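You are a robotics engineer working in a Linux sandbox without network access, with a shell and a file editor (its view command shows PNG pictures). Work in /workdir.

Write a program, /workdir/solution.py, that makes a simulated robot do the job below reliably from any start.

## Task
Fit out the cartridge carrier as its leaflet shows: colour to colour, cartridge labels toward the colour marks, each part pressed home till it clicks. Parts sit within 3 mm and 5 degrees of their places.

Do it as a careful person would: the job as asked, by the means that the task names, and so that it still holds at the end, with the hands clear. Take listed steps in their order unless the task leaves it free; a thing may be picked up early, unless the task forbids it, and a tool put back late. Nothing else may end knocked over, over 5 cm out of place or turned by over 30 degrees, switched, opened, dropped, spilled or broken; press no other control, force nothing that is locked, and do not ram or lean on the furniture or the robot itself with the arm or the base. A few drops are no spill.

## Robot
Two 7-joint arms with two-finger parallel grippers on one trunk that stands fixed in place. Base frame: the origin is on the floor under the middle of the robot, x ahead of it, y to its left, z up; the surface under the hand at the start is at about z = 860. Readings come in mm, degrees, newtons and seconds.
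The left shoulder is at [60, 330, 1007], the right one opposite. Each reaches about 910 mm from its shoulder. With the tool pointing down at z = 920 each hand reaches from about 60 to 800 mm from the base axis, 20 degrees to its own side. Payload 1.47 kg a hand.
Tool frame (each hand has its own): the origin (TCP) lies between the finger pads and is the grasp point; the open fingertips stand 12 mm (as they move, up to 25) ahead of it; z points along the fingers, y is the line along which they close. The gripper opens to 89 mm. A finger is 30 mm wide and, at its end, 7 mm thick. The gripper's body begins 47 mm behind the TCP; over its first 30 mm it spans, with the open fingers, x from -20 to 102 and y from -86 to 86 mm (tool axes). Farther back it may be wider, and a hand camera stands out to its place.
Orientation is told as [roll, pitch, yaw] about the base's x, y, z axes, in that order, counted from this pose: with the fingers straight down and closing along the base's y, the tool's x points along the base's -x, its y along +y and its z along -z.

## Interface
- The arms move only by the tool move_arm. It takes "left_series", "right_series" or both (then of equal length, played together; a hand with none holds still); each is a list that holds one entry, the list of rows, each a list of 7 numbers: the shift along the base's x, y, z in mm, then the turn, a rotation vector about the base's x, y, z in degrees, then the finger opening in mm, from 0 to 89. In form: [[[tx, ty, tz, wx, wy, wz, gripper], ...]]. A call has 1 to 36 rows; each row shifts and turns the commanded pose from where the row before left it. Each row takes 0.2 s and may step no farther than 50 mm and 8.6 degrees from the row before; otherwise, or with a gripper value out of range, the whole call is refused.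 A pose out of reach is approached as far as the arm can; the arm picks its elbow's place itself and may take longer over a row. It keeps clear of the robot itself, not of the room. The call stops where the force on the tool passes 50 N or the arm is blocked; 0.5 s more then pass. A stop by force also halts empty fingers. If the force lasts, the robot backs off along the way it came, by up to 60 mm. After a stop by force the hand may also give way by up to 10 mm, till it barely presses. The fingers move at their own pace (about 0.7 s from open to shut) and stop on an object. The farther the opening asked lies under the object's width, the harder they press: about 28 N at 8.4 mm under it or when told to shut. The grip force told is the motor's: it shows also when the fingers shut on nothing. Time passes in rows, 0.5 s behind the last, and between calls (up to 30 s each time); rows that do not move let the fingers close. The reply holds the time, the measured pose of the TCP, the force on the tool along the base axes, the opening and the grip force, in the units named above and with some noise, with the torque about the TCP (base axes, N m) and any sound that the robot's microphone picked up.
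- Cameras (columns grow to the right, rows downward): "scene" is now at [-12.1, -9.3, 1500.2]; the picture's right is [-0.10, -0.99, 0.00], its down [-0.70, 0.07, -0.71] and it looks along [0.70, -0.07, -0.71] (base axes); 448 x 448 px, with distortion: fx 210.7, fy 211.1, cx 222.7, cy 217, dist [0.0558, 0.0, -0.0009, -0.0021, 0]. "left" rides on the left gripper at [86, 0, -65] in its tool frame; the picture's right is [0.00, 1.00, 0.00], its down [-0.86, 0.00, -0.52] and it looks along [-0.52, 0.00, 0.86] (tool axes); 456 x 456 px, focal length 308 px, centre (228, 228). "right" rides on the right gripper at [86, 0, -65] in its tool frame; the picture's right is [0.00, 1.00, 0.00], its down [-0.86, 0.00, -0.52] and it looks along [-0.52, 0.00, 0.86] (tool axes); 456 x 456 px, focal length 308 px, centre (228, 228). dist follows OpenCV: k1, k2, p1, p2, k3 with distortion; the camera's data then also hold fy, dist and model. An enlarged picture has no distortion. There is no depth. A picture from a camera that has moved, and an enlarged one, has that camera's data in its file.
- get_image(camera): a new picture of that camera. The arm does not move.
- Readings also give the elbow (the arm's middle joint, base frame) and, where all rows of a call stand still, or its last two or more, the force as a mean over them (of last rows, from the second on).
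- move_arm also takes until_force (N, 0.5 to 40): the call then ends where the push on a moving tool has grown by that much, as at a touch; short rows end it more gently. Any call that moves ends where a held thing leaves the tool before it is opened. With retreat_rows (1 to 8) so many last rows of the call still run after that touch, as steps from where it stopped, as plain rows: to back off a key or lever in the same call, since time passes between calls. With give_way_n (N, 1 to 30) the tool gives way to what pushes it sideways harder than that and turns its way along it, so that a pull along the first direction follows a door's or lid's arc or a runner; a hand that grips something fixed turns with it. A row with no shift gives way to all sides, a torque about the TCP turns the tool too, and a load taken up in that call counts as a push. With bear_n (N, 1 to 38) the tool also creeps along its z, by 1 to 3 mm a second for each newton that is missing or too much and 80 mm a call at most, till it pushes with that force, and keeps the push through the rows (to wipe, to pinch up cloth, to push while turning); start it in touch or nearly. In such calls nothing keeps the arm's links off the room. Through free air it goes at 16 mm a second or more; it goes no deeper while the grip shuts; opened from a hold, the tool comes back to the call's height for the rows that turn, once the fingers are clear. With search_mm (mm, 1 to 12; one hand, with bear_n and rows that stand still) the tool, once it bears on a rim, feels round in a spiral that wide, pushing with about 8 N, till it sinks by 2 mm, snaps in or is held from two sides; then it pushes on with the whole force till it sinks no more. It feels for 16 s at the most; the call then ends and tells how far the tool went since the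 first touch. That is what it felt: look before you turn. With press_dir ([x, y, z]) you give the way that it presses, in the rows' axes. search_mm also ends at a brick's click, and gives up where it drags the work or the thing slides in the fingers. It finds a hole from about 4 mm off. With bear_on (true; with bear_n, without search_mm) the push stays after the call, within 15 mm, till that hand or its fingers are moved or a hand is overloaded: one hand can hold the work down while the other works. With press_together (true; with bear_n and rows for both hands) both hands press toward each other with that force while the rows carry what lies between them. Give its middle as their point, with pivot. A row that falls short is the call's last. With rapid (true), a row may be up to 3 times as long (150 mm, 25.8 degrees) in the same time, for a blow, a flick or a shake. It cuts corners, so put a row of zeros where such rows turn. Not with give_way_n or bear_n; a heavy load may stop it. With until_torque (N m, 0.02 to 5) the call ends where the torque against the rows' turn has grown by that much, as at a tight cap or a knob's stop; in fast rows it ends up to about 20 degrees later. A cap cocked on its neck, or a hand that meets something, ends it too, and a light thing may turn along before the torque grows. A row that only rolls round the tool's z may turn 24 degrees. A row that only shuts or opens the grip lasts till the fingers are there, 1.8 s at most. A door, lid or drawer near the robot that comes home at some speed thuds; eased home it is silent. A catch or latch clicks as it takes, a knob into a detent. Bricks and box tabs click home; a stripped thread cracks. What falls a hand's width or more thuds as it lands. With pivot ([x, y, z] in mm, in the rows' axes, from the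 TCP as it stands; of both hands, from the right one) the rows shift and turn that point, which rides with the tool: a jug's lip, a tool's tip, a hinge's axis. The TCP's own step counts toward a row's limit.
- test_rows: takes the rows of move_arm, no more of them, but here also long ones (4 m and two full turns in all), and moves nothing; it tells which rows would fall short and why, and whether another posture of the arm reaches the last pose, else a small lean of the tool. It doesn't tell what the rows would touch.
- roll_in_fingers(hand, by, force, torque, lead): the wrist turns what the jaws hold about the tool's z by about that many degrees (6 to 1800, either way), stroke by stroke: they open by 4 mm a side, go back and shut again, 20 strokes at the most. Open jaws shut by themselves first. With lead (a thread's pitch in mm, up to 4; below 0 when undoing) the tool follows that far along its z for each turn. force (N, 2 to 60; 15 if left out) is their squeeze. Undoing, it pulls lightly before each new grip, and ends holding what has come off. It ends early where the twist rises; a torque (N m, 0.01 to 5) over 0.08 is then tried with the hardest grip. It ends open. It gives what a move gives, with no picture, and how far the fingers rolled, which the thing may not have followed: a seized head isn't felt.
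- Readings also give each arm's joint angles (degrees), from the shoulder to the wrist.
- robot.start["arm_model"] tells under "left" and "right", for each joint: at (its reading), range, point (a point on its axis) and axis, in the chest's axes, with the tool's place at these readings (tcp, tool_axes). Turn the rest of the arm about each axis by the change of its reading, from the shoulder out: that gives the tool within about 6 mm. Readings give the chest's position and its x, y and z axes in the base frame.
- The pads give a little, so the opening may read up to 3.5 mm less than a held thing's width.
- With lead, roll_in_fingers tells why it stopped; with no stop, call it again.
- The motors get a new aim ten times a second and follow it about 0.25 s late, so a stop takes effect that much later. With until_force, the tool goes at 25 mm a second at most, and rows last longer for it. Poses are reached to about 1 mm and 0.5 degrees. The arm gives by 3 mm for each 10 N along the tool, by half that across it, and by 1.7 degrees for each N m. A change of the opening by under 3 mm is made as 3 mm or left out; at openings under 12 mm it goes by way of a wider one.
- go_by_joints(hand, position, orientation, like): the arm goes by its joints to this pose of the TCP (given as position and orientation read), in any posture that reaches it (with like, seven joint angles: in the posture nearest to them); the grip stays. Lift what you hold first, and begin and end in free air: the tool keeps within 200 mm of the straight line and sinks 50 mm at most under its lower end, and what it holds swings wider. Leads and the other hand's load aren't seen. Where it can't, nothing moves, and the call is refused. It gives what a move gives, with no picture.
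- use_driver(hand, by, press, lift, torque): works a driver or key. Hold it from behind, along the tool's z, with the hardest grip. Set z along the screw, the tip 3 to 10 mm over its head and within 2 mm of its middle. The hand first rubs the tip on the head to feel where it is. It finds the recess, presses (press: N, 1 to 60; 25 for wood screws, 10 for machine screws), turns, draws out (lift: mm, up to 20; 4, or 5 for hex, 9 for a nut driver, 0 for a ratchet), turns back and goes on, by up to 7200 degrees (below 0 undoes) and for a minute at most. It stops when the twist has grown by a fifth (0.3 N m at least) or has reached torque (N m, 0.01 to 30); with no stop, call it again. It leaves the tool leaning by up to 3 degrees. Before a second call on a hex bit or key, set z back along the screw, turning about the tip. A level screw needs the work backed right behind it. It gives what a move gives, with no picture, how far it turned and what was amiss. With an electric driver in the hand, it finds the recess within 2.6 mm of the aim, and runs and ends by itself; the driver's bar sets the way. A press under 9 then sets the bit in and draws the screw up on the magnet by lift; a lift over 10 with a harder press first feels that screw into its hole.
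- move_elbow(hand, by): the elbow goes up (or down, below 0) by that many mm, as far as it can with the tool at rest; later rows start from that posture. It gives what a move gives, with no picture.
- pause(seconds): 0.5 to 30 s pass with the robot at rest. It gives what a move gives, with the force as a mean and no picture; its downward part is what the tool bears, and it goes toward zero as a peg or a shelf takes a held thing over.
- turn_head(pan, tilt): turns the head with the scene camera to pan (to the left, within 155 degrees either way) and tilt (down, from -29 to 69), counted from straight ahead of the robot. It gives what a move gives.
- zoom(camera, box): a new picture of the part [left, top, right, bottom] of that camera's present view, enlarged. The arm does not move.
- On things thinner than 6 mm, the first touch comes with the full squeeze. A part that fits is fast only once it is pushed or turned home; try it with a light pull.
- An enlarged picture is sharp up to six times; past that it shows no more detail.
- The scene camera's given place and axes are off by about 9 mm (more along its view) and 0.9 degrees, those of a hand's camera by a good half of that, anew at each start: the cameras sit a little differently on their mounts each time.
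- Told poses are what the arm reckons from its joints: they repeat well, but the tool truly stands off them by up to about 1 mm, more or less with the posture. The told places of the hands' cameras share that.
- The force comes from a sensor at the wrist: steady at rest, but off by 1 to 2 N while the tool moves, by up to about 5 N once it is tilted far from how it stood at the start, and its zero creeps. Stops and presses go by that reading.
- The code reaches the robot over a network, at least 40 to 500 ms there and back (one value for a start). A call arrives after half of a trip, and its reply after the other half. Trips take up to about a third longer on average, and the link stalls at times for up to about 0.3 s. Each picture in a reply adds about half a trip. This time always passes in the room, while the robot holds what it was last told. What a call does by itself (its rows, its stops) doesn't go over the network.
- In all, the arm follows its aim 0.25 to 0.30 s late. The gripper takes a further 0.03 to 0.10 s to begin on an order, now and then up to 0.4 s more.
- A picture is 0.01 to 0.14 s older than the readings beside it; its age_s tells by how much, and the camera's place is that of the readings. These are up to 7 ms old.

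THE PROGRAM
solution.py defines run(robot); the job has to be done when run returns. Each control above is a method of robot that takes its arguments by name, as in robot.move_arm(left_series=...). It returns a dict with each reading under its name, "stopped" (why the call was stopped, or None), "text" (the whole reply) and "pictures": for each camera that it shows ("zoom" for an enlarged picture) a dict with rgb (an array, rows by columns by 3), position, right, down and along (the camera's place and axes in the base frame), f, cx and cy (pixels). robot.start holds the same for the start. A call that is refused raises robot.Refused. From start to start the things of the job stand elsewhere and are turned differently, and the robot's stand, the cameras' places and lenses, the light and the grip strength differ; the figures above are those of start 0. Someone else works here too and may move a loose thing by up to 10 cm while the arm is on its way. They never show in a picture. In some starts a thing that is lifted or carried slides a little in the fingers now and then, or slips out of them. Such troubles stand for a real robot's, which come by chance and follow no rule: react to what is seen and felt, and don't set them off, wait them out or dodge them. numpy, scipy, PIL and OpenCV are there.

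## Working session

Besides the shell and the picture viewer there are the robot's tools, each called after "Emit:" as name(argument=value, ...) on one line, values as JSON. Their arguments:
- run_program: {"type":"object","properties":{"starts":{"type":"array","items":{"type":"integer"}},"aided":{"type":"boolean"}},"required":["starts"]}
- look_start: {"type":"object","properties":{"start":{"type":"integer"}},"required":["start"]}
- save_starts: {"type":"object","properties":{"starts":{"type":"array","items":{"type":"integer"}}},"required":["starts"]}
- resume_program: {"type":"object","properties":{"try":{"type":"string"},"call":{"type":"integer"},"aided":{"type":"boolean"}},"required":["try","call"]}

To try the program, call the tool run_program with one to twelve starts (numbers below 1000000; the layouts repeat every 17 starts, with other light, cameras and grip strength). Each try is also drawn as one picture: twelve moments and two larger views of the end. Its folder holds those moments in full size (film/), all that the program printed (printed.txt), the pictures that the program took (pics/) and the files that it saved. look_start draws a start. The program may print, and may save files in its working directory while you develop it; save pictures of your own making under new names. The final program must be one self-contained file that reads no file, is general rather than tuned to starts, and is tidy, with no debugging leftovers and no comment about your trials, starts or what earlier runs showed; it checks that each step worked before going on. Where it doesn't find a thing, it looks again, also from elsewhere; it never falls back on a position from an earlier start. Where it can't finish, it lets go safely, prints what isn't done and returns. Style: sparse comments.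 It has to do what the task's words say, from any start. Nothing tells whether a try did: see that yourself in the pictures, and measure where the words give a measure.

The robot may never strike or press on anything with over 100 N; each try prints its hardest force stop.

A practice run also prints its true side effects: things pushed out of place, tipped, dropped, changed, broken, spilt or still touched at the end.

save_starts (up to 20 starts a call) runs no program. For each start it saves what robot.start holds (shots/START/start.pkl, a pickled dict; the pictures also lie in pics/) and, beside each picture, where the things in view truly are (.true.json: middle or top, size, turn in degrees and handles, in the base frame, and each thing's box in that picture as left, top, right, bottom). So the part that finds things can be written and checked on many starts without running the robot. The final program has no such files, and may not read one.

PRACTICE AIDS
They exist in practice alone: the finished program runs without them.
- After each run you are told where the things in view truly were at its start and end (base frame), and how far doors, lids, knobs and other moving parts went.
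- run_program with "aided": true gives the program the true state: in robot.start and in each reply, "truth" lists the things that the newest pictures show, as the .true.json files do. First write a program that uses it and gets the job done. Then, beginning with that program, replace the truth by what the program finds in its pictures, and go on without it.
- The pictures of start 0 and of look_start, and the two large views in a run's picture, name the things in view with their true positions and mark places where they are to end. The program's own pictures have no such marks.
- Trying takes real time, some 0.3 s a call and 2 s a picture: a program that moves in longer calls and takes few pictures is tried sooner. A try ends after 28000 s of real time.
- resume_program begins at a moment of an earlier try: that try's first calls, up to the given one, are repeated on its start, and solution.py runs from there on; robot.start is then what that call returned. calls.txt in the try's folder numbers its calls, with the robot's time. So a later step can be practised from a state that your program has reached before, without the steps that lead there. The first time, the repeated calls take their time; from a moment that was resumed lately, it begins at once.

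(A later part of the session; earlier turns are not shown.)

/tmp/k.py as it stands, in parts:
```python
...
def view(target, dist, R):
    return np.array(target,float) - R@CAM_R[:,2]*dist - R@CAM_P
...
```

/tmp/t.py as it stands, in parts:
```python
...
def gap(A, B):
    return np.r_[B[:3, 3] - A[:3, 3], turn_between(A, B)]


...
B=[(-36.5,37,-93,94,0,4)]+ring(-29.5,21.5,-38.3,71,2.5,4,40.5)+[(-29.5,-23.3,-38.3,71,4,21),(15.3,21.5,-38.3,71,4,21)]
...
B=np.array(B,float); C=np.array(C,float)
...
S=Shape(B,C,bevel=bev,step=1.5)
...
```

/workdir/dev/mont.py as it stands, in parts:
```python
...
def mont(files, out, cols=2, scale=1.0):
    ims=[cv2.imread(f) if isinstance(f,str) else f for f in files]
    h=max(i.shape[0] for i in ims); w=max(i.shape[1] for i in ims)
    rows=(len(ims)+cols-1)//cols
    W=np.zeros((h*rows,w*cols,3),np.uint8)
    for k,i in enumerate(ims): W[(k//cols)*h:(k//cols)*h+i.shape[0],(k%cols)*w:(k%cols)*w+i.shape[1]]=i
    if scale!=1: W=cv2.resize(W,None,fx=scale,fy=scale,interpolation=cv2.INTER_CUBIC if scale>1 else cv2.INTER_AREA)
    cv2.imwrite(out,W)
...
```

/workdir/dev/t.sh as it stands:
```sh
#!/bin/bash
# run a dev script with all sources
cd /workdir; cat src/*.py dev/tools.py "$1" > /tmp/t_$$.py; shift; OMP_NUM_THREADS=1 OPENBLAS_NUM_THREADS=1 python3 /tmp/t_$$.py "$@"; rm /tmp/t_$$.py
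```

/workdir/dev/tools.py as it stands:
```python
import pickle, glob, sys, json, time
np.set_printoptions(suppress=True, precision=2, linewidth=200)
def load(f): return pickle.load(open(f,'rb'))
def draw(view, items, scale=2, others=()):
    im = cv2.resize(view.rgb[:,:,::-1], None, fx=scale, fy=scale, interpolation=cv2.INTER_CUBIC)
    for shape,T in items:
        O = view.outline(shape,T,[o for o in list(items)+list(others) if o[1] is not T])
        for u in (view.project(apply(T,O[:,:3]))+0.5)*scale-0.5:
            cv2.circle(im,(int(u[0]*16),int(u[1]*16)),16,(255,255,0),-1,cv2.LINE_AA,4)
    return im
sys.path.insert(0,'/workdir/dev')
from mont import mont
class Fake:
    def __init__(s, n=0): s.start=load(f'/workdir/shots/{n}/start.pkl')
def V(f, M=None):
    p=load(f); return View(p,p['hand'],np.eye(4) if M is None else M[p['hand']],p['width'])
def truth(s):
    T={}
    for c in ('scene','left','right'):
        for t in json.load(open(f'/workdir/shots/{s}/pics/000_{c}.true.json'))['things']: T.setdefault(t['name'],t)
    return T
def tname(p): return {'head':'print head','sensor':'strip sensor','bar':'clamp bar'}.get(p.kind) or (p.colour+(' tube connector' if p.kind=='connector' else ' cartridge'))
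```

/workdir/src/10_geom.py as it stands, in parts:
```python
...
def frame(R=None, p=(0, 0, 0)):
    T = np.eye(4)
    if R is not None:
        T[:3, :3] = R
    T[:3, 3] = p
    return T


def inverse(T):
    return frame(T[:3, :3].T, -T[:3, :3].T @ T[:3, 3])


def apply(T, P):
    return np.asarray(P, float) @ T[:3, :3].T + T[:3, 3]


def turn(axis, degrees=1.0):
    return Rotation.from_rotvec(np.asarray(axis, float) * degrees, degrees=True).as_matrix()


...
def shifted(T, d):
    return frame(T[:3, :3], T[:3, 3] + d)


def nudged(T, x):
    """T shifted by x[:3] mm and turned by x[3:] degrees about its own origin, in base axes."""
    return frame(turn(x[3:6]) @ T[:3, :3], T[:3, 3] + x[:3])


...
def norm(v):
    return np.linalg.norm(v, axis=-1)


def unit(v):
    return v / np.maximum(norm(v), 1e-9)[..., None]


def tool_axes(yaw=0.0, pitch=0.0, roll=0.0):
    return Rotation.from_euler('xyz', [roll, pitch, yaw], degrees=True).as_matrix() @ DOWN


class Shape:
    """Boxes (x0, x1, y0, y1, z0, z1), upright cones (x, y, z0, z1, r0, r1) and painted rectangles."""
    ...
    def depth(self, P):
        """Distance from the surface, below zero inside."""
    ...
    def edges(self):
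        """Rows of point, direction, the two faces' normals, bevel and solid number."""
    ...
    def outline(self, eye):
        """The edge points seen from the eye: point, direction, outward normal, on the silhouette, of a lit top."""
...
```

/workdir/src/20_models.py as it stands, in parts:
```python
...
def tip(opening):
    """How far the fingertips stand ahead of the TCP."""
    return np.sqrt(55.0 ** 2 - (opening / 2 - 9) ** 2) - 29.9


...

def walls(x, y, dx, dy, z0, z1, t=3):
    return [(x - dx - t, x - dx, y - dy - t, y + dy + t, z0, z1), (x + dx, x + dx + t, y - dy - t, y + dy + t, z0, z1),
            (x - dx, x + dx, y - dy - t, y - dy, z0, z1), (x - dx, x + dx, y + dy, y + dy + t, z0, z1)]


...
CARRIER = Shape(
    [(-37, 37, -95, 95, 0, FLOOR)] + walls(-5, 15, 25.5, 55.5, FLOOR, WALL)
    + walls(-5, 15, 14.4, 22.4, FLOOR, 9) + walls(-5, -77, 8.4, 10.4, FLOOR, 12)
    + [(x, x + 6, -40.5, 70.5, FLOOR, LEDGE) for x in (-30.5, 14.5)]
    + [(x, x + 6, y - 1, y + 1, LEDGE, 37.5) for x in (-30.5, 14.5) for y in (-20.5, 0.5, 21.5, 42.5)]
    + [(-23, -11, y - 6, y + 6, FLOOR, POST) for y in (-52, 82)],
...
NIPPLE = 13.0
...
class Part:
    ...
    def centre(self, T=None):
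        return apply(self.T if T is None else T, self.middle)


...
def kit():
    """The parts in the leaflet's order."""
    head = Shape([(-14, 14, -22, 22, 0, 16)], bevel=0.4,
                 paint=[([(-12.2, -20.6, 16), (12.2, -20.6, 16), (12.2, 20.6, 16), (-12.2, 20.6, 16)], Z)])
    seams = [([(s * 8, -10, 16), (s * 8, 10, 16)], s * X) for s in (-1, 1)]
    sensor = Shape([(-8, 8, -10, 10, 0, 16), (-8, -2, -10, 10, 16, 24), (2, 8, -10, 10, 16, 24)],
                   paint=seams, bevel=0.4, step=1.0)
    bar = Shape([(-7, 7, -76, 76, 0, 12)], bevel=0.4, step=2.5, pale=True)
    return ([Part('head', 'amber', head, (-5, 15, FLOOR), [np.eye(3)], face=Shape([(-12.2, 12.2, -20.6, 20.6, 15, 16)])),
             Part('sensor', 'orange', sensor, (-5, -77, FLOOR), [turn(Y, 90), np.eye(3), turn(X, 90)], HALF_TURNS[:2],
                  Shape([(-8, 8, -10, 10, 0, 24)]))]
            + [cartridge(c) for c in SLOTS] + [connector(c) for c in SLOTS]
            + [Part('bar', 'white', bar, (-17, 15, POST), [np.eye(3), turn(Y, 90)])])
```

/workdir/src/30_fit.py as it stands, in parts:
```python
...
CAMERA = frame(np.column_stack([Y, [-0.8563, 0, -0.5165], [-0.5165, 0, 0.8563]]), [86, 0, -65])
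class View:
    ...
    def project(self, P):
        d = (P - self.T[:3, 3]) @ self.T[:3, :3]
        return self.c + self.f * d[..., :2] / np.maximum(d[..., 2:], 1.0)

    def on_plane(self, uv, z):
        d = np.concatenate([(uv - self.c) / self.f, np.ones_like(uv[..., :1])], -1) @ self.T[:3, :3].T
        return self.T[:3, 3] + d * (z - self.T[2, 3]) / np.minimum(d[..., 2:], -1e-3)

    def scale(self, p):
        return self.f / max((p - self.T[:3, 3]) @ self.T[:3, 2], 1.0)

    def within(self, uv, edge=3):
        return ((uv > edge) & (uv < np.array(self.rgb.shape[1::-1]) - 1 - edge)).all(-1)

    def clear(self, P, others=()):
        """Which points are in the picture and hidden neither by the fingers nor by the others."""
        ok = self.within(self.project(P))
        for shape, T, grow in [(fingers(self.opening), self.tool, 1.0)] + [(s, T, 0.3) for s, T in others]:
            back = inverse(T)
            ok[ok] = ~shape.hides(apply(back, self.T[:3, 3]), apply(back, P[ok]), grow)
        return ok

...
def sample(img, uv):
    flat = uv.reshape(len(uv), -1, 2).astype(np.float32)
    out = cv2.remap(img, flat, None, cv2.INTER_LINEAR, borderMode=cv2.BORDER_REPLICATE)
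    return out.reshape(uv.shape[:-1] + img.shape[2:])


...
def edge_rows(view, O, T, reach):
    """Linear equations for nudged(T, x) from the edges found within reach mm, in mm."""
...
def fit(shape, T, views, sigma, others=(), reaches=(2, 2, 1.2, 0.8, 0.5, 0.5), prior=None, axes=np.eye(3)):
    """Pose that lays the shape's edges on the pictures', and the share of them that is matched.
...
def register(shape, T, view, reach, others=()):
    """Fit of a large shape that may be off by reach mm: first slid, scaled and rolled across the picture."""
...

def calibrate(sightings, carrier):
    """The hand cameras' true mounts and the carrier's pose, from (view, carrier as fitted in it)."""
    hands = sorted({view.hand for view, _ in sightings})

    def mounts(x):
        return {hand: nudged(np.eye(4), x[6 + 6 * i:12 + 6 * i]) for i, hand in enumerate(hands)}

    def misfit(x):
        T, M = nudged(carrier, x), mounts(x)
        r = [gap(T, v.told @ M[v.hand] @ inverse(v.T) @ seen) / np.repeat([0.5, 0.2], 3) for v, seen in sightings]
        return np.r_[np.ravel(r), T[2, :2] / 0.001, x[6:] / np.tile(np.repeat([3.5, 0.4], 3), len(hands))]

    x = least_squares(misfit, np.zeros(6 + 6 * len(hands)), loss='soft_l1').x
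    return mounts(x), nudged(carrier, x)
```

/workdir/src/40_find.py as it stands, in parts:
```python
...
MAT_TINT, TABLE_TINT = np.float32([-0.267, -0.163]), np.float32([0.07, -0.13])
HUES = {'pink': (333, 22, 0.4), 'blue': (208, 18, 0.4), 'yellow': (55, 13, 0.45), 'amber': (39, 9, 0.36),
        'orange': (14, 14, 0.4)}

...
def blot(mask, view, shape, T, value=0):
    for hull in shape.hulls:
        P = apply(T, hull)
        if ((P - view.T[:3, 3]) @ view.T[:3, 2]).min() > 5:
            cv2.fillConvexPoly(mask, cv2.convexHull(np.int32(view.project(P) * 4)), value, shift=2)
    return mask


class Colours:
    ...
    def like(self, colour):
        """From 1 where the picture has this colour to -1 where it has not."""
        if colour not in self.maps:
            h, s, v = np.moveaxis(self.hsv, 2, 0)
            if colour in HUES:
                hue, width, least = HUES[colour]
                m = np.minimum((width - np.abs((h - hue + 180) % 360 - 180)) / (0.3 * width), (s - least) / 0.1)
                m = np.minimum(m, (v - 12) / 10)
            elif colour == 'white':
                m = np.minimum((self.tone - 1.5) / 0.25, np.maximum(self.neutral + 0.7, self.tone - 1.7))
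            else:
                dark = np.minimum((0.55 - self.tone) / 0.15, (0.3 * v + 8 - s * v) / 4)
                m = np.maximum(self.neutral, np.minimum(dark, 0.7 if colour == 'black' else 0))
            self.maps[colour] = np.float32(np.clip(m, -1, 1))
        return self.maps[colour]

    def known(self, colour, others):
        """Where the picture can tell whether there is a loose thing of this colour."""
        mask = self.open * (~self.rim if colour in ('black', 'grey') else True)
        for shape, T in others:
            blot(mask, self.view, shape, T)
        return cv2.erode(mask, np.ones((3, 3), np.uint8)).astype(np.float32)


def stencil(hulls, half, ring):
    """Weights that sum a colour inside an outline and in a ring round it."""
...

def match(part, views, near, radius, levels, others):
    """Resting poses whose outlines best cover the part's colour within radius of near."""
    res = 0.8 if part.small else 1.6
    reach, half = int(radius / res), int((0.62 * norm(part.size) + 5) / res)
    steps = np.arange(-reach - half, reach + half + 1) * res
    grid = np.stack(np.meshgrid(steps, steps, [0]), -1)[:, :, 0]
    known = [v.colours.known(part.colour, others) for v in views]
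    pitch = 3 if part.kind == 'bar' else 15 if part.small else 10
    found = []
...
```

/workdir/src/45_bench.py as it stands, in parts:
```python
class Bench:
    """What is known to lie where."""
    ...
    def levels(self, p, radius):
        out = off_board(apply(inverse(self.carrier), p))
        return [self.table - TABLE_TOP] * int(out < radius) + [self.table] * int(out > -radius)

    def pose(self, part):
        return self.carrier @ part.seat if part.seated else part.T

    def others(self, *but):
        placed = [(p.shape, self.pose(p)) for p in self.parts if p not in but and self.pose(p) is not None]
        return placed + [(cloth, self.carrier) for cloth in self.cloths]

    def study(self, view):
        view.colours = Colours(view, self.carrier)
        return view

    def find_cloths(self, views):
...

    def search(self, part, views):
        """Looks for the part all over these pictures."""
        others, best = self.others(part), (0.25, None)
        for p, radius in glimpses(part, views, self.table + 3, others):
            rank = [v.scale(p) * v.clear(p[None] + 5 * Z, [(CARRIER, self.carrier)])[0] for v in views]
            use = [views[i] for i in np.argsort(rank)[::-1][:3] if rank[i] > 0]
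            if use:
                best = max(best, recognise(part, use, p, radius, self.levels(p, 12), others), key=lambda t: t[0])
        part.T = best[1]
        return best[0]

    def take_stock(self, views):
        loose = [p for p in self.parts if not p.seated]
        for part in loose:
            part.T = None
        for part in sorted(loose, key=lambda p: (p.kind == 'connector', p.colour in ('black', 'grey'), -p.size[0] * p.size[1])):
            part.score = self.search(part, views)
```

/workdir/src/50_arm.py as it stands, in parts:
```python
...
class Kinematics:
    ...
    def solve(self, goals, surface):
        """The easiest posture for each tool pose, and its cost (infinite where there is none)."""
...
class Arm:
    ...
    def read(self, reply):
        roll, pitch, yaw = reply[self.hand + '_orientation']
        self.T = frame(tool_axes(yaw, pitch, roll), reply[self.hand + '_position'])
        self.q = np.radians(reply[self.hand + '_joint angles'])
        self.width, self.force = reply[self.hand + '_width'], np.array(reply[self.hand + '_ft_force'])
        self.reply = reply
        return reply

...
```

View /workdir/m.png

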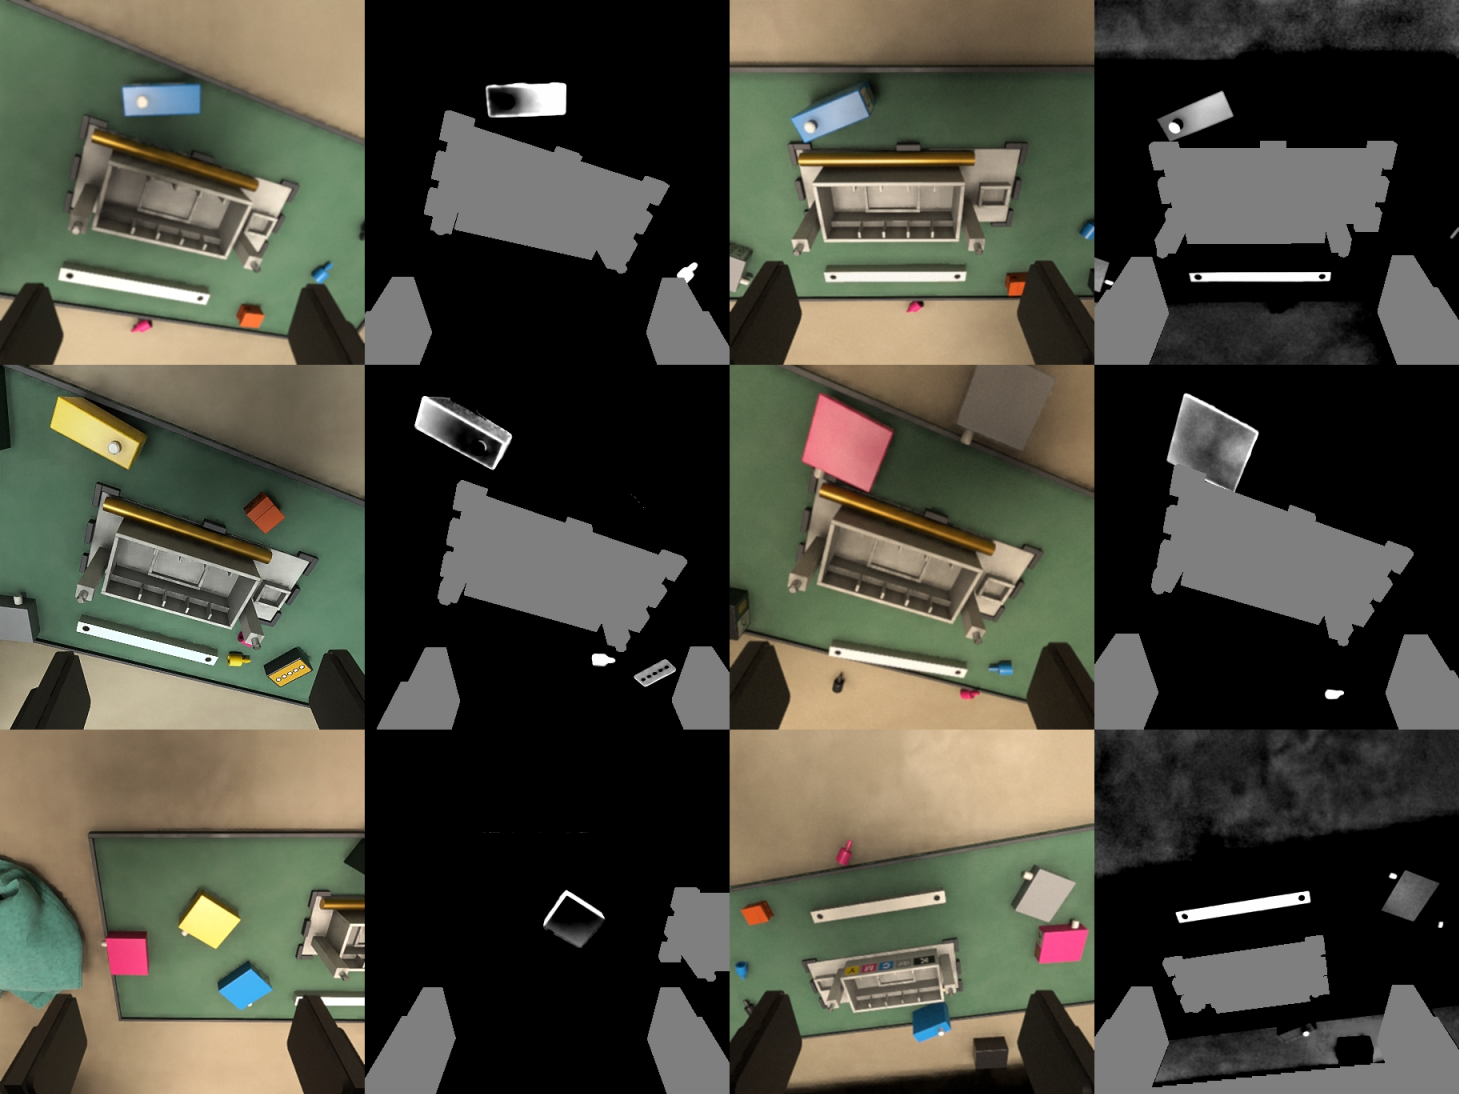

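```bash
cd /workdir && python3 - <<'E'
s=open('src/40_find.py').read()
s=s.replace("""HUES = {'pink': (333, 22, 0.4), 'blue': (208, 18, 0.4), 'yellow': (55, 13, 0.45), 'amber': (39, 9, 0.36),
        'orange': (14, 14, 0.4)}""","""HUES = {'pink': (332, 26, 0.35), 'blue': (210, 22, 0.35), 'yellow': (60, 17, 0.42), 'amber': (40, 10, 0.42),
        'orange': (14, 14, 0.45)}""")
old=s[s.index("            if colour in HUES:"):s.index("            self.maps[colour] = ")]
new='''            dark = np.minimum((0.55 - self.tone) / 0.15, (0.3 * v + 8 - s * v) / 4)
            if colour in HUES:
                hue, width, least = HUES[colour]
                least = least * np.clip(1.5 - 0.45 * self.tone, 0.55, 1)
                m = np.minimum((width - np.abs((h - hue + 180) % 360 - 180)) / 3, (s - least) / 0.08)
                m = np.minimum(m, (v - 12) / 10)
            else:
                m = np.maximum(self.neutral, np.minimum(dark, 0.7 if colour == 'black' else 0))
            if colour == 'white':
                bright = np.minimum((self.tone - 1.5) / 0.25, np.maximum(self.neutral + 0.7, self.tone - 1.9))
                m = np.maximum(bright, np.minimum(np.maximum(m, 1.6 - 2 * self.tone), 0.15))
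'''
s=s.replace(old,new)
s=s[:s.index("def match(part")]+'''class Finder:
    """Seeks one part in a few pictures, among the other things that are known to be there."""

    def __init__(self, part, views, others):
        self.part, self.views, self.others = part, views, others
        self.known = [v.colours.known(part.colour, others) for v in views]
        self.like = [v.colours.like(part.colour) * k for v, k in zip(views, self.known)]

    def glimpses(self, level):
        """Places and radii of the patches of colour that may be the part, the likeliest first."""
        a, b, c = np.sort(self.part.size)
        usual, found = b * c * (0.75 if self.part.kind == 'connector' else 1.1), []
        for v, like in zip(self.views, self.like):
            mask = cv2.morphologyEx(np.uint8(like > 0.25), cv2.MORPH_OPEN, np.ones((3, 3), np.uint8))
            _, _, stats, centres = cv2.connectedComponentsWithStats(mask)
            for (_, _, w, h, area), uv in zip(stats[1:], centres[1:]):
                p = v.on_plane(uv, level + a / 2)
                k = v.scale(p)
                if 0.12 < area / k ** 2 / usual < 9 and k > 0.4:
                    found.append((abs(np.log(area / k ** 2 / usual)), p, np.clip(max(w, h) / k / 2, 0.5 * c, 70)))
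        places = []
        for _, p, radius in sorted(found, key=lambda t: t[0]):
            if all(norm(p - q) > 0.7 * r for q, r in places):
                places.append((p, radius))
        return places[:8]

    def match(self, near, radius, levels):
        """Resting poses whose outlines best cover the part's colour within radius of near."""
        part = self.part
        res = 0.8 if part.small else 1.6
        reach, half = int(radius / res), int((0.62 * norm(part.size) + 5) / res)
        steps = np.arange(-reach - half, reach + half + 1) * res
        grid = np.stack(np.meshgrid(steps, steps, [0]), -1)[:, :, 0]
        pitch = 3 if part.kind == 'bar' else 15 if part.small else 10
        found = []
        for level, rest in [(z, R) for z in levels for R in part.rests]:
            origin = np.r_[near[:2], level - ((part.shape.corners - part.middle) @ rest[2]).min()]
            patches, weight = [], 0.25
            for v, known, like in zip(self.views, self.known, self.like):
                uv = v.project(origin + grid)
                k, m = (sample(img, uv) * v.within(uv) for img in (known, like))
                patches.append((v.T[:3, 3] - origin, m, np.maximum(m, 0)))
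                weight = weight + np.abs(cv2.blur(k, (half, half))[half:-half, half:-half]) ** 0.5
            for yaw in range(0, 180 if part.kind != 'connector' else 360 if rest[2, 2] < 0.9 else 1, pitch):
                R = turn(Z, yaw) @ rest
                solids = [(h - part.middle) @ R.T for h in part.face.hulls]
                total = 0
                for eye, m, positive in patches:
                    flat = [(eye[:2] + (P - eye)[:, :2] * eye[2] / (eye[2] - P[:, 2:])) / res for P in solids]
                    inside, around = stencil(flat, half, 3)
                    total = total + (cv2.matchTemplate(m, inside, cv2.TM_CCORR)
                                     - cv2.matchTemplate(positive, around, cv2.TM_CCORR))
                _, score, _, at = cv2.minMaxLoc(total / weight)
                found.append((score, frame(R, origin + np.r_[(np.array(at) - reach) * res, 0] - R @ part.middle)))
        return sorted(found, key=first, reverse=True)

    def cover(self, T):
        """How well the part's colour fills its outline at this pose and keeps within it."""
        part, total, weight, tones = self.part, 0.0, 0.25, []
        for v, known, like in zip(self.views, self.known, self.like):
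            inside = blot(np.zeros(known.shape, np.uint8), v, part.face, T, 1)
            ring = 2 * int((2.4 if part.small else 4.8) * v.scale(T[:3, 3]) + 0.5) + 1
            around, inside = cv2.dilate(inside, np.ones((ring, ring), np.uint8)) > inside, inside > 0
            if inside.any() and around.any():
                share, seen = v.within(v.project(apply(T, part.face.corners))).mean(), known[inside].mean()
                total += share * (like[inside].mean() - np.maximum(like[around], 0).mean())
                weight += share * seen ** 0.5
                if share * seen > 0.3:
                    tones.append(np.percentile(v.colours.tone[inside & (known > 0)], 65))
        # Black and grey differ in brightness, judged where they glare least.
        wrong = {'black': 1, 'grey': -1}.get(part.colour, 0) * np.log(min(tones, default=0.78) / 0.78)
        return total / weight - (np.clip(wrong + 0.15, 0, 0.6) if part.colour in ('black', 'grey') else 0)

    def detail(self, T):
        """Evidence from the edges and the nipple, which tells a part from its flipped twin."""
        part, total = self.part, 0.0
        for v in self.views:
            O = v.outline(part.shape, T, self.others)
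            if len(O):
                total += (edge_rows(v, O, T, 0.7)[2] - 0.3).sum() / len(part.shape.edges()) * 2
            if part.kind == 'cartridge':
                P = apply(T, [[NIPPLE, 0, z] for z in (47, 49, 51)])
                P += 3.6 * unit(v.T[:3, 3] - P)
                uv = v.project(P[v.clear(P, [(part.face, T), *self.others])])[:, None]
                if len(uv):
                    pale = np.minimum(sample(v.colours.like('grey'), uv), sample(v.colours.tone, uv) * 2 - 2)
                    total += 0.05 * (pale.clip(-1, 1) + sample(v.colours.like('white'), uv)).sum()
        return total / len(self.views)

    def settle(self, T):
        part, paired = self.part, len(self.views) > 1
        sigma = [3, 3, 2, 4, 4, 6] if paired else [3, 3, 0.3, 1, 1, 6]
        T = fit(part.shape, T, self.views, sigma, self.others, (2.5, 2.5, 1.5, 1.5, 0.8, 0.8))[0]
        twins = [T @ frame(R, part.middle - R @ part.middle) for R in part.flips]
        detail, T = max(((self.detail(U), U) for U in twins), key=first)
        T = fit(part.shape, T, self.views, sigma, self.others, (1, 1, 0.6, 0.5))[0]
        return self.cover(T) + 0.5 * detail, T

    def recognise(self, near, radius, levels):
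        """The part's best pose near a place, with a score that is over 0.4 for a good match."""
        part, guesses = self.part, []
        for score, T in self.match(near, radius, levels):
            along = (T[:3, :3] * np.array([U[:3, :3] for _, U in guesses]).reshape(-1, 3, 3)).sum(1)
            alike = along[:, 2] > 0.85 if part.kind == 'connector' else np.abs(along).min(1) > 0.9
            alike = [a and norm(part.centre(T) - part.centre(U)) < 8 for a, (_, U) in zip(alike, guesses)]
            if score > 0.1 and len(guesses) < 4 and not any(alike) and (not guesses or score > guesses[0][0] - 0.2):
                guesses.append((score, T))
        return max((self.settle(T) for _, T in guesses), key=first, default=(-1.0, None))
'''
open('src/40_find.py','w').write(s)
s=open('src/10_geom.py').read()
s=s.replace('''def tool_axes(''','''def first(pair):
    return pair[0]


def tool_axes(''')
open('src/10_geom.py','w').write(s)
s=open('src/20_models.py').read()
s=s.replace('''    bar = Shape([(-7, 7, -76, 76, 0, 12)], bevel=0.4, step=2.5, pale=True)
''','''    holes = [([(3.5 * np.cos(t), y + 3.5 * np.sin(t), z) for t in np.arange(16) * np.pi / 8], Z * np.sign(z - 6))
             for y in (-67, 67) for z in (0, 12)]
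    bar = Shape([(-7, 7, -76, 76, 0, 12)], paint=holes, bevel=0.4, step=2.5)
''')
open('src/20_models.py','w').write(s)
s=open('src/45_bench.py').read()
old=s[s.index("    def search(self"):s.index("    def take_stock")]
new='''    def search(self, part, views):
        """Looks for the part all over these pictures."""
        best = 0.25, None
        for p, radius in Finder(part, views, self.others(part)).glimpses(self.table + 3):
            rays = [unit(v.T[:3, 3] - p) for v in views]
            rank = [v.scale(p) * v.clear(p[None] + 5 * Z, [(CARRIER, self.carrier)])[0] * (0.4 if ray[2] > 0.975 else 1)
                    for v, ray in zip(views, rays)]
            use = [views[i] for i in np.argsort(rank)[::-1][:3] if rank[i] > 0]
            if use and best[0] < 0.62:
                finder = Finder(part, use, self.around(p, part))
                best = max(best, finder.recognise(p, radius, self.levels(p, 12)), key=first)
        part.T = best[1]
        return best[0]

'''
s=s.replace(old,new)
s=s.replace('''    def study(self''','''    def around(self, p, *but):
        return [(shape, T) for shape, T in self.others(*but) + [(CARRIER, self.carrier)]
                if shape.depth(apply(inverse(T), p[None]))[0] < 130]

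    def study(self''')
open('src/45_bench.py','w').write(s)
E
cat > dev/survey_test.py <<'E'
cal=load('dev/cal007.pkl'); cal.update(load('dev/cal008.pkl'))
ims=[]
for s in map(int,sys.argv[1:]):
    M,Tc=cal[s]; t=time.time(); B=Bench(Tc); tr=truth(s)
    views=[B.study(V(f'runs/007_start{s}/{h}{k}.pkl',M)) for h in 'lr' for k in '0123']
    t1=time.time()
    B.find_cloths(views); B.take_stock(views); o='%d %.0fs: '%(s,time.time()-t1)
    for p in B.parts:
        if p.T is None: o+=p.name+' NONE | '; continue
        c=apply(p.T,Z*p.size[2]/2); t=tr[tname(p)]
        o+='%s%s %.2f e%.0f t%.0f | '%(p.colour[:3],p.kind[:3],p.score,norm(c-t['centre']),np.degrees(np.arccos(p.T[2,2]))-t['tilt'])
    print(o)
    for i in (0,3,4,7): ims.append(draw(views[i],B.others(),1))
mont(ims,'m%s.png'%sys.argv[1],4)
E
(dev/t.sh dev/survey_test.py 0 2 4 > /tmp/o1 2>&1 &  dev/t.sh dev/survey_test.py 5 8 13 > /tmp/o2 2>&1; wait); cat /tmp/o1 /tmp/o2
```

```text
0 23s: ambhea 0.79 e2 t1 | orasen 0.65 e2 t1 | blacar 0.53 e3 t2 | grecar 0.87 e2 t-1 | blucar 0.63 e2 t1 | pincar 0.84 e3 t0 | yelcar 0.96 e0 t-1 | blacon 0.60 e2 t-3 | grecon 0.62 e2 t3 | blucon 0.82 e3 t-3 | pincon 0.47 e2 t-4 | yelcon 0.91 e1 t-5 | whibar 0.46 e3 t8 | 
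2 24s: ambhea 0.63 e1 t4 | orasen 0.77 e2 t-1 | blacar 0.67 e2 t-2 | grecar 0.89 e4 t0 | blucar 1.06 e3 t0 | pincar 0.86 e3 t0 | yelcar 0.62 e1 t1 | blacon 0.57 e1 t5 | grecon 0.81 e2 t-3 | blucon 0.78 e3 t-2 | pincon 0.59 e1 t-5 | yelcon 0.68 e1 t10 | whibar 0.85 e11 t80 | 
4 17s: ambhea 0.68 e1 t1 | orasen 0.76 e2 t-3 | blacar 0.54 e2 t-0 | grecar 0.94 e1 t0 | blucar 1.04 e1 t-1 | pincar 0.73 e4 t7 | yelcar 0.87 e2 t0 | blacon 0.67 e1 t-4 | grecon 0.56 e2 t-2 | blucon 0.71 e1 t-1 | pincon 0.68 e1 t-2 | yelcon 0.85 e1 t-2 | whibar 0.87 e12 t82 | 
5 30s: ambhea 0.50 e5 t1 | orasen 0.73 e4 t1 | blacar 0.68 e5 t2 | grecar 0.76 e3 t-1 | blucar 1.07 e5 t-0 | pincar 0.78 e3 t-1 | yelcar 0.85 e5 t-3 | blacon 0.50 e5 t2 | grecon 0.74 e5 t-3 | blucon 0.71 e3 t-2 | pincon 0.79 e4 t-4 | yelcon 0.70 e3 t1 | whibar 0.61 e6 t2 | 
8 24s: ambhea 0.74 e1 t1 | orasen 0.80 e1 t-2 | blacar 0.81 e2 t-0 | grecar 0.82 e3 t6 | blucar 1.05 e2 t0 | pincar 0.43 e1 t1 | yelcar 0.99 e2 t0 | blacon 0.38 e1 t-2 | grecon 0.67 e0 t-3 | blucon 0.82 e1 t-3 | pincon 0.58 e2 t6 | yelcon 0.85 e1 t-3 | whibar 0.64 e1 t0 | 
13 18s: ambhea 0.71 e0 t0 | orasen 0.82 e1 t1 | blacar 0.69 e0 t1 | grecar 0.99 e0 t-0 | blucar 0.95 e1 t1 | pincar 1.04 e1 t0 | yelcar 1.04 e1 t0 | blacon 0.49 e1 t4 | grecon 0.72 e1 t-3 | blucon 0.58 e1 t-1 | pincon 0.78 e1 t-2 | yelcon 0.67 e1 t-3 | whibar 0.82 e2 t84 | 
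```

```bash
cd /workdir
python3 - <<'E'
s=open('src/20_models.py').read()
s=s.replace("[np.eye(3), turn(Y, 90)])])","[np.eye(3)], [np.eye(3), turn(Y, 90)])])")
s=s.replace('''def walls(''','''def finger_lines(opening):
    """The fingers' outline as the hand's camera sees it, in the form of Shape.outline."""
    lines = [((15.86, 6.85, -6), (15.86, 6.85, -15), -Y), ((15.65, 2.5, -2.72), (15.65, 6.5, -2.72), -X - Z),
             ((10, 0, -1.82), (-10, 0, -1.82), Y), ((-14.32, 0, -7), (-14.32, 0, -33), Y),
             ((6.2, 8.5, -10.22), (6.2, 12, -10.22), -X - Z), ((8.02, 13.78, -19), (8.02, 13.78, -36), -Y)]
    return np.array([np.r_[(p + [0, opening / 2, tip(opening)]) * m, unit(np.subtract(b, a)) * m, n * m, 1, 1]
                     for m in np.array([[1, 1, 1], [1, -1, 1]]) for a, b, n in lines for p in np.linspace(a, b, 12)])


def hand(opening):
    """The room that the gripper, its camera and the wrist take up."""
    t, y = tip(opening), opening / 2
    steps = (8.5, 0, 3), (11.5, 3, 7), (14.5, 7, 16), (18.5, 16, 26), (24, 26, 40), (36, 40, 110)
    return Shape([(-15, 15, s * y, s * (y + thick), t - a, t - b) for s in (-1, 1) for thick, a, b in steps]
                 + [(-25, 25, -50, 50, -47, -70), (-38, 38, -50, 50, -70, -110), (-56, -30, -18, 18, -79, -116),
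                    (25, 104, -22, 22, -47, -100), (-46, 46, -46, 46, -110, -250)])


def walls(''')
open('src/20_models.py','w').write(s)

s=open('src/40_find.py').read()
s=s.replace('''        return total / len(self.views)
''','''            if part.kind == 'bar':
                P = part.centre(T) + 6 * Z + np.outer([-67, 67], T[:3, 1])
                uv = v.project(P[v.clear(P, self.others)])[:, None]
                if len(uv):
                    total += 0.2 * (0.6 - sample(v.colours.like('white'), uv)).sum() * np.sign(abs(T[2, 2]) - 0.7)
        return total / len(self.views)
''').replace("Evidence from the edges and the nipple, which tells","Evidence from edges, nipple and holes, which tells")
open('src/40_find.py','w').write(s)

s=open('src/30_fit.py').read()
s=s[:s.index('def calibrate(')]+'''def sight_fingers(view):
    """The fingertips' middle in the camera's own axes, and the share of their outline that is matched."""
    T, O = view.T @ inverse(CAMERA), finger_lines(view.opening)
    for reach in (4, 4, 3, 2, 1.5, 1, 0.7, 0.5, 0.5):
        J, r, w = edge_rows(view, O, T, reach)
        J = J[:, :3]
        T = shifted(T, np.linalg.solve(J.T @ (J * w[:, None]) + 0.02 * np.eye(3), J.T @ (w * r)))
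    return apply(inverse(view.T) @ T, 12 * Z), w.mean()


def calibrate(sightings, carrier, tips=()):
    """The hand cameras' true mounts and the carrier's pose.

    sightings: (view, the carrier as fitted in it); tips: (hand, the fingertips as its camera sees them)."""
    hands = sorted({view.hand for view, _ in sightings})

    def mounts(x):
        return {name: nudged(np.eye(4), x[6 + 6 * i:12 + 6 * i]) for i, name in enumerate(hands)}

    def misfit(x):
        T, M = nudged(carrier, x), mounts(x)
        r = [gap(T, v.told @ M[v.hand] @ inverse(v.T) @ seen) / np.repeat([0.5, 0.2], 3) for v, seen in sightings]
        r += [(apply(CAMERA @ M[name], p) - 12 * Z) / [0.3, 0.3, 0.5] for name, p in tips]
        return np.r_[np.concatenate(r), T[2, :2] / 0.001, x[6:] / np.tile(np.repeat([3.5, 0.4], 3), len(hands))]

    x = least_squares(misfit, np.zeros(6 + 6 * len(hands)), loss='soft_l1').x
    return mounts(x), nudged(carrier, x)
'''
open('src/30_fit.py','w').write(s)
E
cat > /tmp/a.py <<'E'
ref=load('dev/cal008.pkl')
for s in (0,2,4,5,8,13):
    M,Tc=load('dev/cal007.pkl')[s]; S=[]; tips=[]
    for n in 'lc0 lc1 lc2 rc0 rc1 rc2'.split():
        v=V(f'runs/007_start{s}/{n}.pkl',M)
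        T,m=register(CARRIER,Tc,v,5); S.append((v,T))
    for n in 'l0 l1 l2 l3 r0 r1 r2 r3'.split():
        v=V(f'runs/007_start{s}/{n}.pkl',M); p,m=sight_fingers(v); 
        if s in(4,): print('   ',n,p,'%.2f'%m)
        if m>0.35 and n[1] in '23': tips.append((v.hand,p))
    M2,T2=calibrate(S,Tc,tips)
    c=np.array(truth(s)['carrier body']['centre'])-[0,0,37]
    print(s,len(tips),gap(frame(None,c),Tc),gap(frame(None,c),T2))
    if s in ref:
        for h in M2: print('   ',gap(ref[s][0][h],M2[h]))
        for n in 'lf89 lf60 lf40 rf89 rf60 rf40'.split():
            v=V(f'runs/008_start{s}/{n}.pkl',M); print('    ',n,*sight_fingers(v))
E
dev/t.sh /tmp/a.py
```

```text
0 2 [ 0.63  1.14  0.88 -0.02 -0.   -0.25] [ 0.65  1.26  1.22 -0.02  0.   -0.14]
2 1 [ 0.35  0.43 -0.84  0.03 -0.01  0.32] [ 0.32  0.34  0.58  0.03 -0.01  0.12]
    l0 [ -0.94  34.58 110.13] 0.14
    l1 [ -0.9   34.47 110.53] 0.17
    l2 [ -1.36  32.61 112.07] 0.14
    l3 [ -1.07  33.19 112.08] 0.12
    r0 [ -0.66  30.62 107.23] 0.51
    r1 [ -0.63  30.67 107.21] 0.49
    r2 [ -0.7   30.64 107.18] 0.43
    r3 [ -0.73  30.63 107.22] 0.55
4 2 [ 0.98 -0.15 -4.04 -0.03  0.01  0.2 ] [ 0.98 -0.18  0.77 -0.03  0.    0.12]
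    [-0.59  0.67 -0.03  0.13  0.11 -0.13]
    [-0.06  0.81 -0.71  0.14  0.02 -0.14]
     lf89 [ -0.77  33.17 113.09] 0.21402362884679874
     lf60 [  1.    33.16 116.12] 0.23636321927919576
     lf40 [  1.85  33.43 118.17] 0.30283905084650176
     rf89 [ -0.68  30.67 107.28] 0.6656003660021477
     rf60 [ -0.71  30.63 107.31] 0.726021189046381
     rf40 [ -0.74  30.64 107.62] 0.8147096742265
5 1 [-0.08  1.   -3.    0.    0.01 -0.29] [-0.15  1.02  0.23  0.    0.01 -0.19]
8 2 [-0.25  0.67 -0.01 -0.01  0.03 -0.14] [-0.2   0.67  0.56 -0.01  0.04  0.  ]
13 0 [-0.2   0.19  1.04  0.01  0.06 -0.22] [-0.2   0.18  1.01  0.01  0.06 -0.21]
    [ 0.14  1.09 -0.34  0.11 -0.05  0.11]
    [ 0.94  0.59 -0.51  0.1  -0.14  0.13]
     lf89 [ -0.27  34.32 114.43] 0.1227298936052112
     lf60 [  1.82  33.55 121.29] 0.525408895427931
     lf40 [  1.8   33.51 121.07] 0.6428304110839337
     rf89 [ -1.74  34.07 112.29] 0.3034221526442927
     rf60 [ -1.63  35.47 110.23] 0.41493303254153946
     rf40 [ -1.57  35.27 110.27] 0.4175330180653427
```

```bash
cd /workdir && python3 - <<'E'
s=open('src/30_fit.py').read()
old=s[s.index('def sight_fingers('):s.index('def calibrate(')]
new='''def sight_fingers(view):
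    """The share of the fingers' outline that is matched, and the middle of their tips in the camera's own axes."""
    O, tries = finger_lines(view.opening), []
    for far in range(-15, 16, 5):
        for aside in np.array([(0, 0), (4, 0), (-4, 0), (0, 4), (0, -4)]):
            T = view.T @ frame(None, [*aside, far]) @ inverse(CAMERA)
            for reach in (3, 3, 2, 1.5, 1, 0.7, 0.5, 0.5):
                J, r, w = edge_rows(view, O, T, reach)
                J = J[:, :3]
                T = shifted(T, np.linalg.solve(J.T @ (J * w[:, None]) + 0.02 * np.eye(3), J.T @ (w * r)))
            tries.append((w.mean(), apply(inverse(view.T) @ T, 12 * Z)))
    return max(tries, key=first)


'''
s=s.replace(old,new)
open('src/30_fit.py','w').write(s)
E
cat > /tmp/a.py <<'E'
ref=load('dev/cal008.pkl')
for s in (4,13):
    for n in 'lf89 lf60 lf40 lf20 rf89 rf60 rf40 rf20'.split():
        t=time.time(); v=V(f'runs/008_start{s}/{n}.pkl'); m,p=sight_fingers(v); print('    ',n,'%.2f'%m,p,apply(CAMERA@ref[s][0][v.hand],p)-12*Z,'%.1f %.1fs'%(v.f/308,time.time()-t))
E
dev/t.sh /tmp/a.py
```

```text
     lf89 0.70 [  2.83  34.03 121.27] [ 0.06  0.18 -0.7 ] 1.0 0.5s
     lf60 0.75 [  2.83  33.94 121.42] [ 0.07  0.17 -0.52] 1.4 0.6s
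     lf40 0.87 [  2.82  33.95 121.83] [-0.15  0.17 -0.18] 1.8 0.7s
     lf20 0.92 [  2.8   33.94 121.77] [-0.11  0.15 -0.23] 2.2 0.7s
     rf89 0.67 [ -0.68  30.67 107.28] [ 0.07 -0.06  0.9 ] 1.0 0.5s
     rf60 0.73 [ -0.71  30.63 107.31] [ 0.09 -0.1   0.95] 1.4 0.5s
     rf40 0.81 [ -0.74  30.64 107.62] [-0.08 -0.12  1.2 ] 1.8 0.6s
     rf20 0.89 [ -0.75  30.6  107.49] [ 0.02 -0.13  1.12] 2.2 0.7s
     lf89 0.52 [  1.76  33.47 121.35] [ 0.14  0.17 -0.28] 1.0 0.5s
     lf60 0.53 [  1.85  33.54 121.16] [ 0.18  0.27 -0.47] 1.4 0.6s
     lf40 0.64 [  1.8   33.51 121.07] [ 0.25  0.22 -0.54] 1.8 0.6s
     lf20 0.73 [  1.78  33.47 120.83] [ 0.41  0.2  -0.72] 2.2 0.6s
     rf89 0.51 [ -1.65  37.94 105.67] [-0.11 -0.25  0.15] 1.0 0.4s
     rf60 0.65 [ -1.6   37.93 106.01] [-0.28 -0.19  0.44] 1.4 0.5s
     rf40 0.74 [ -1.55  37.86 105.82] [-0.12 -0.15  0.32] 1.8 0.6s
     rf20 0.79 [ -1.51  37.81 105.64] [ 0.01 -0.1   0.19] 2.2 0.6s
```

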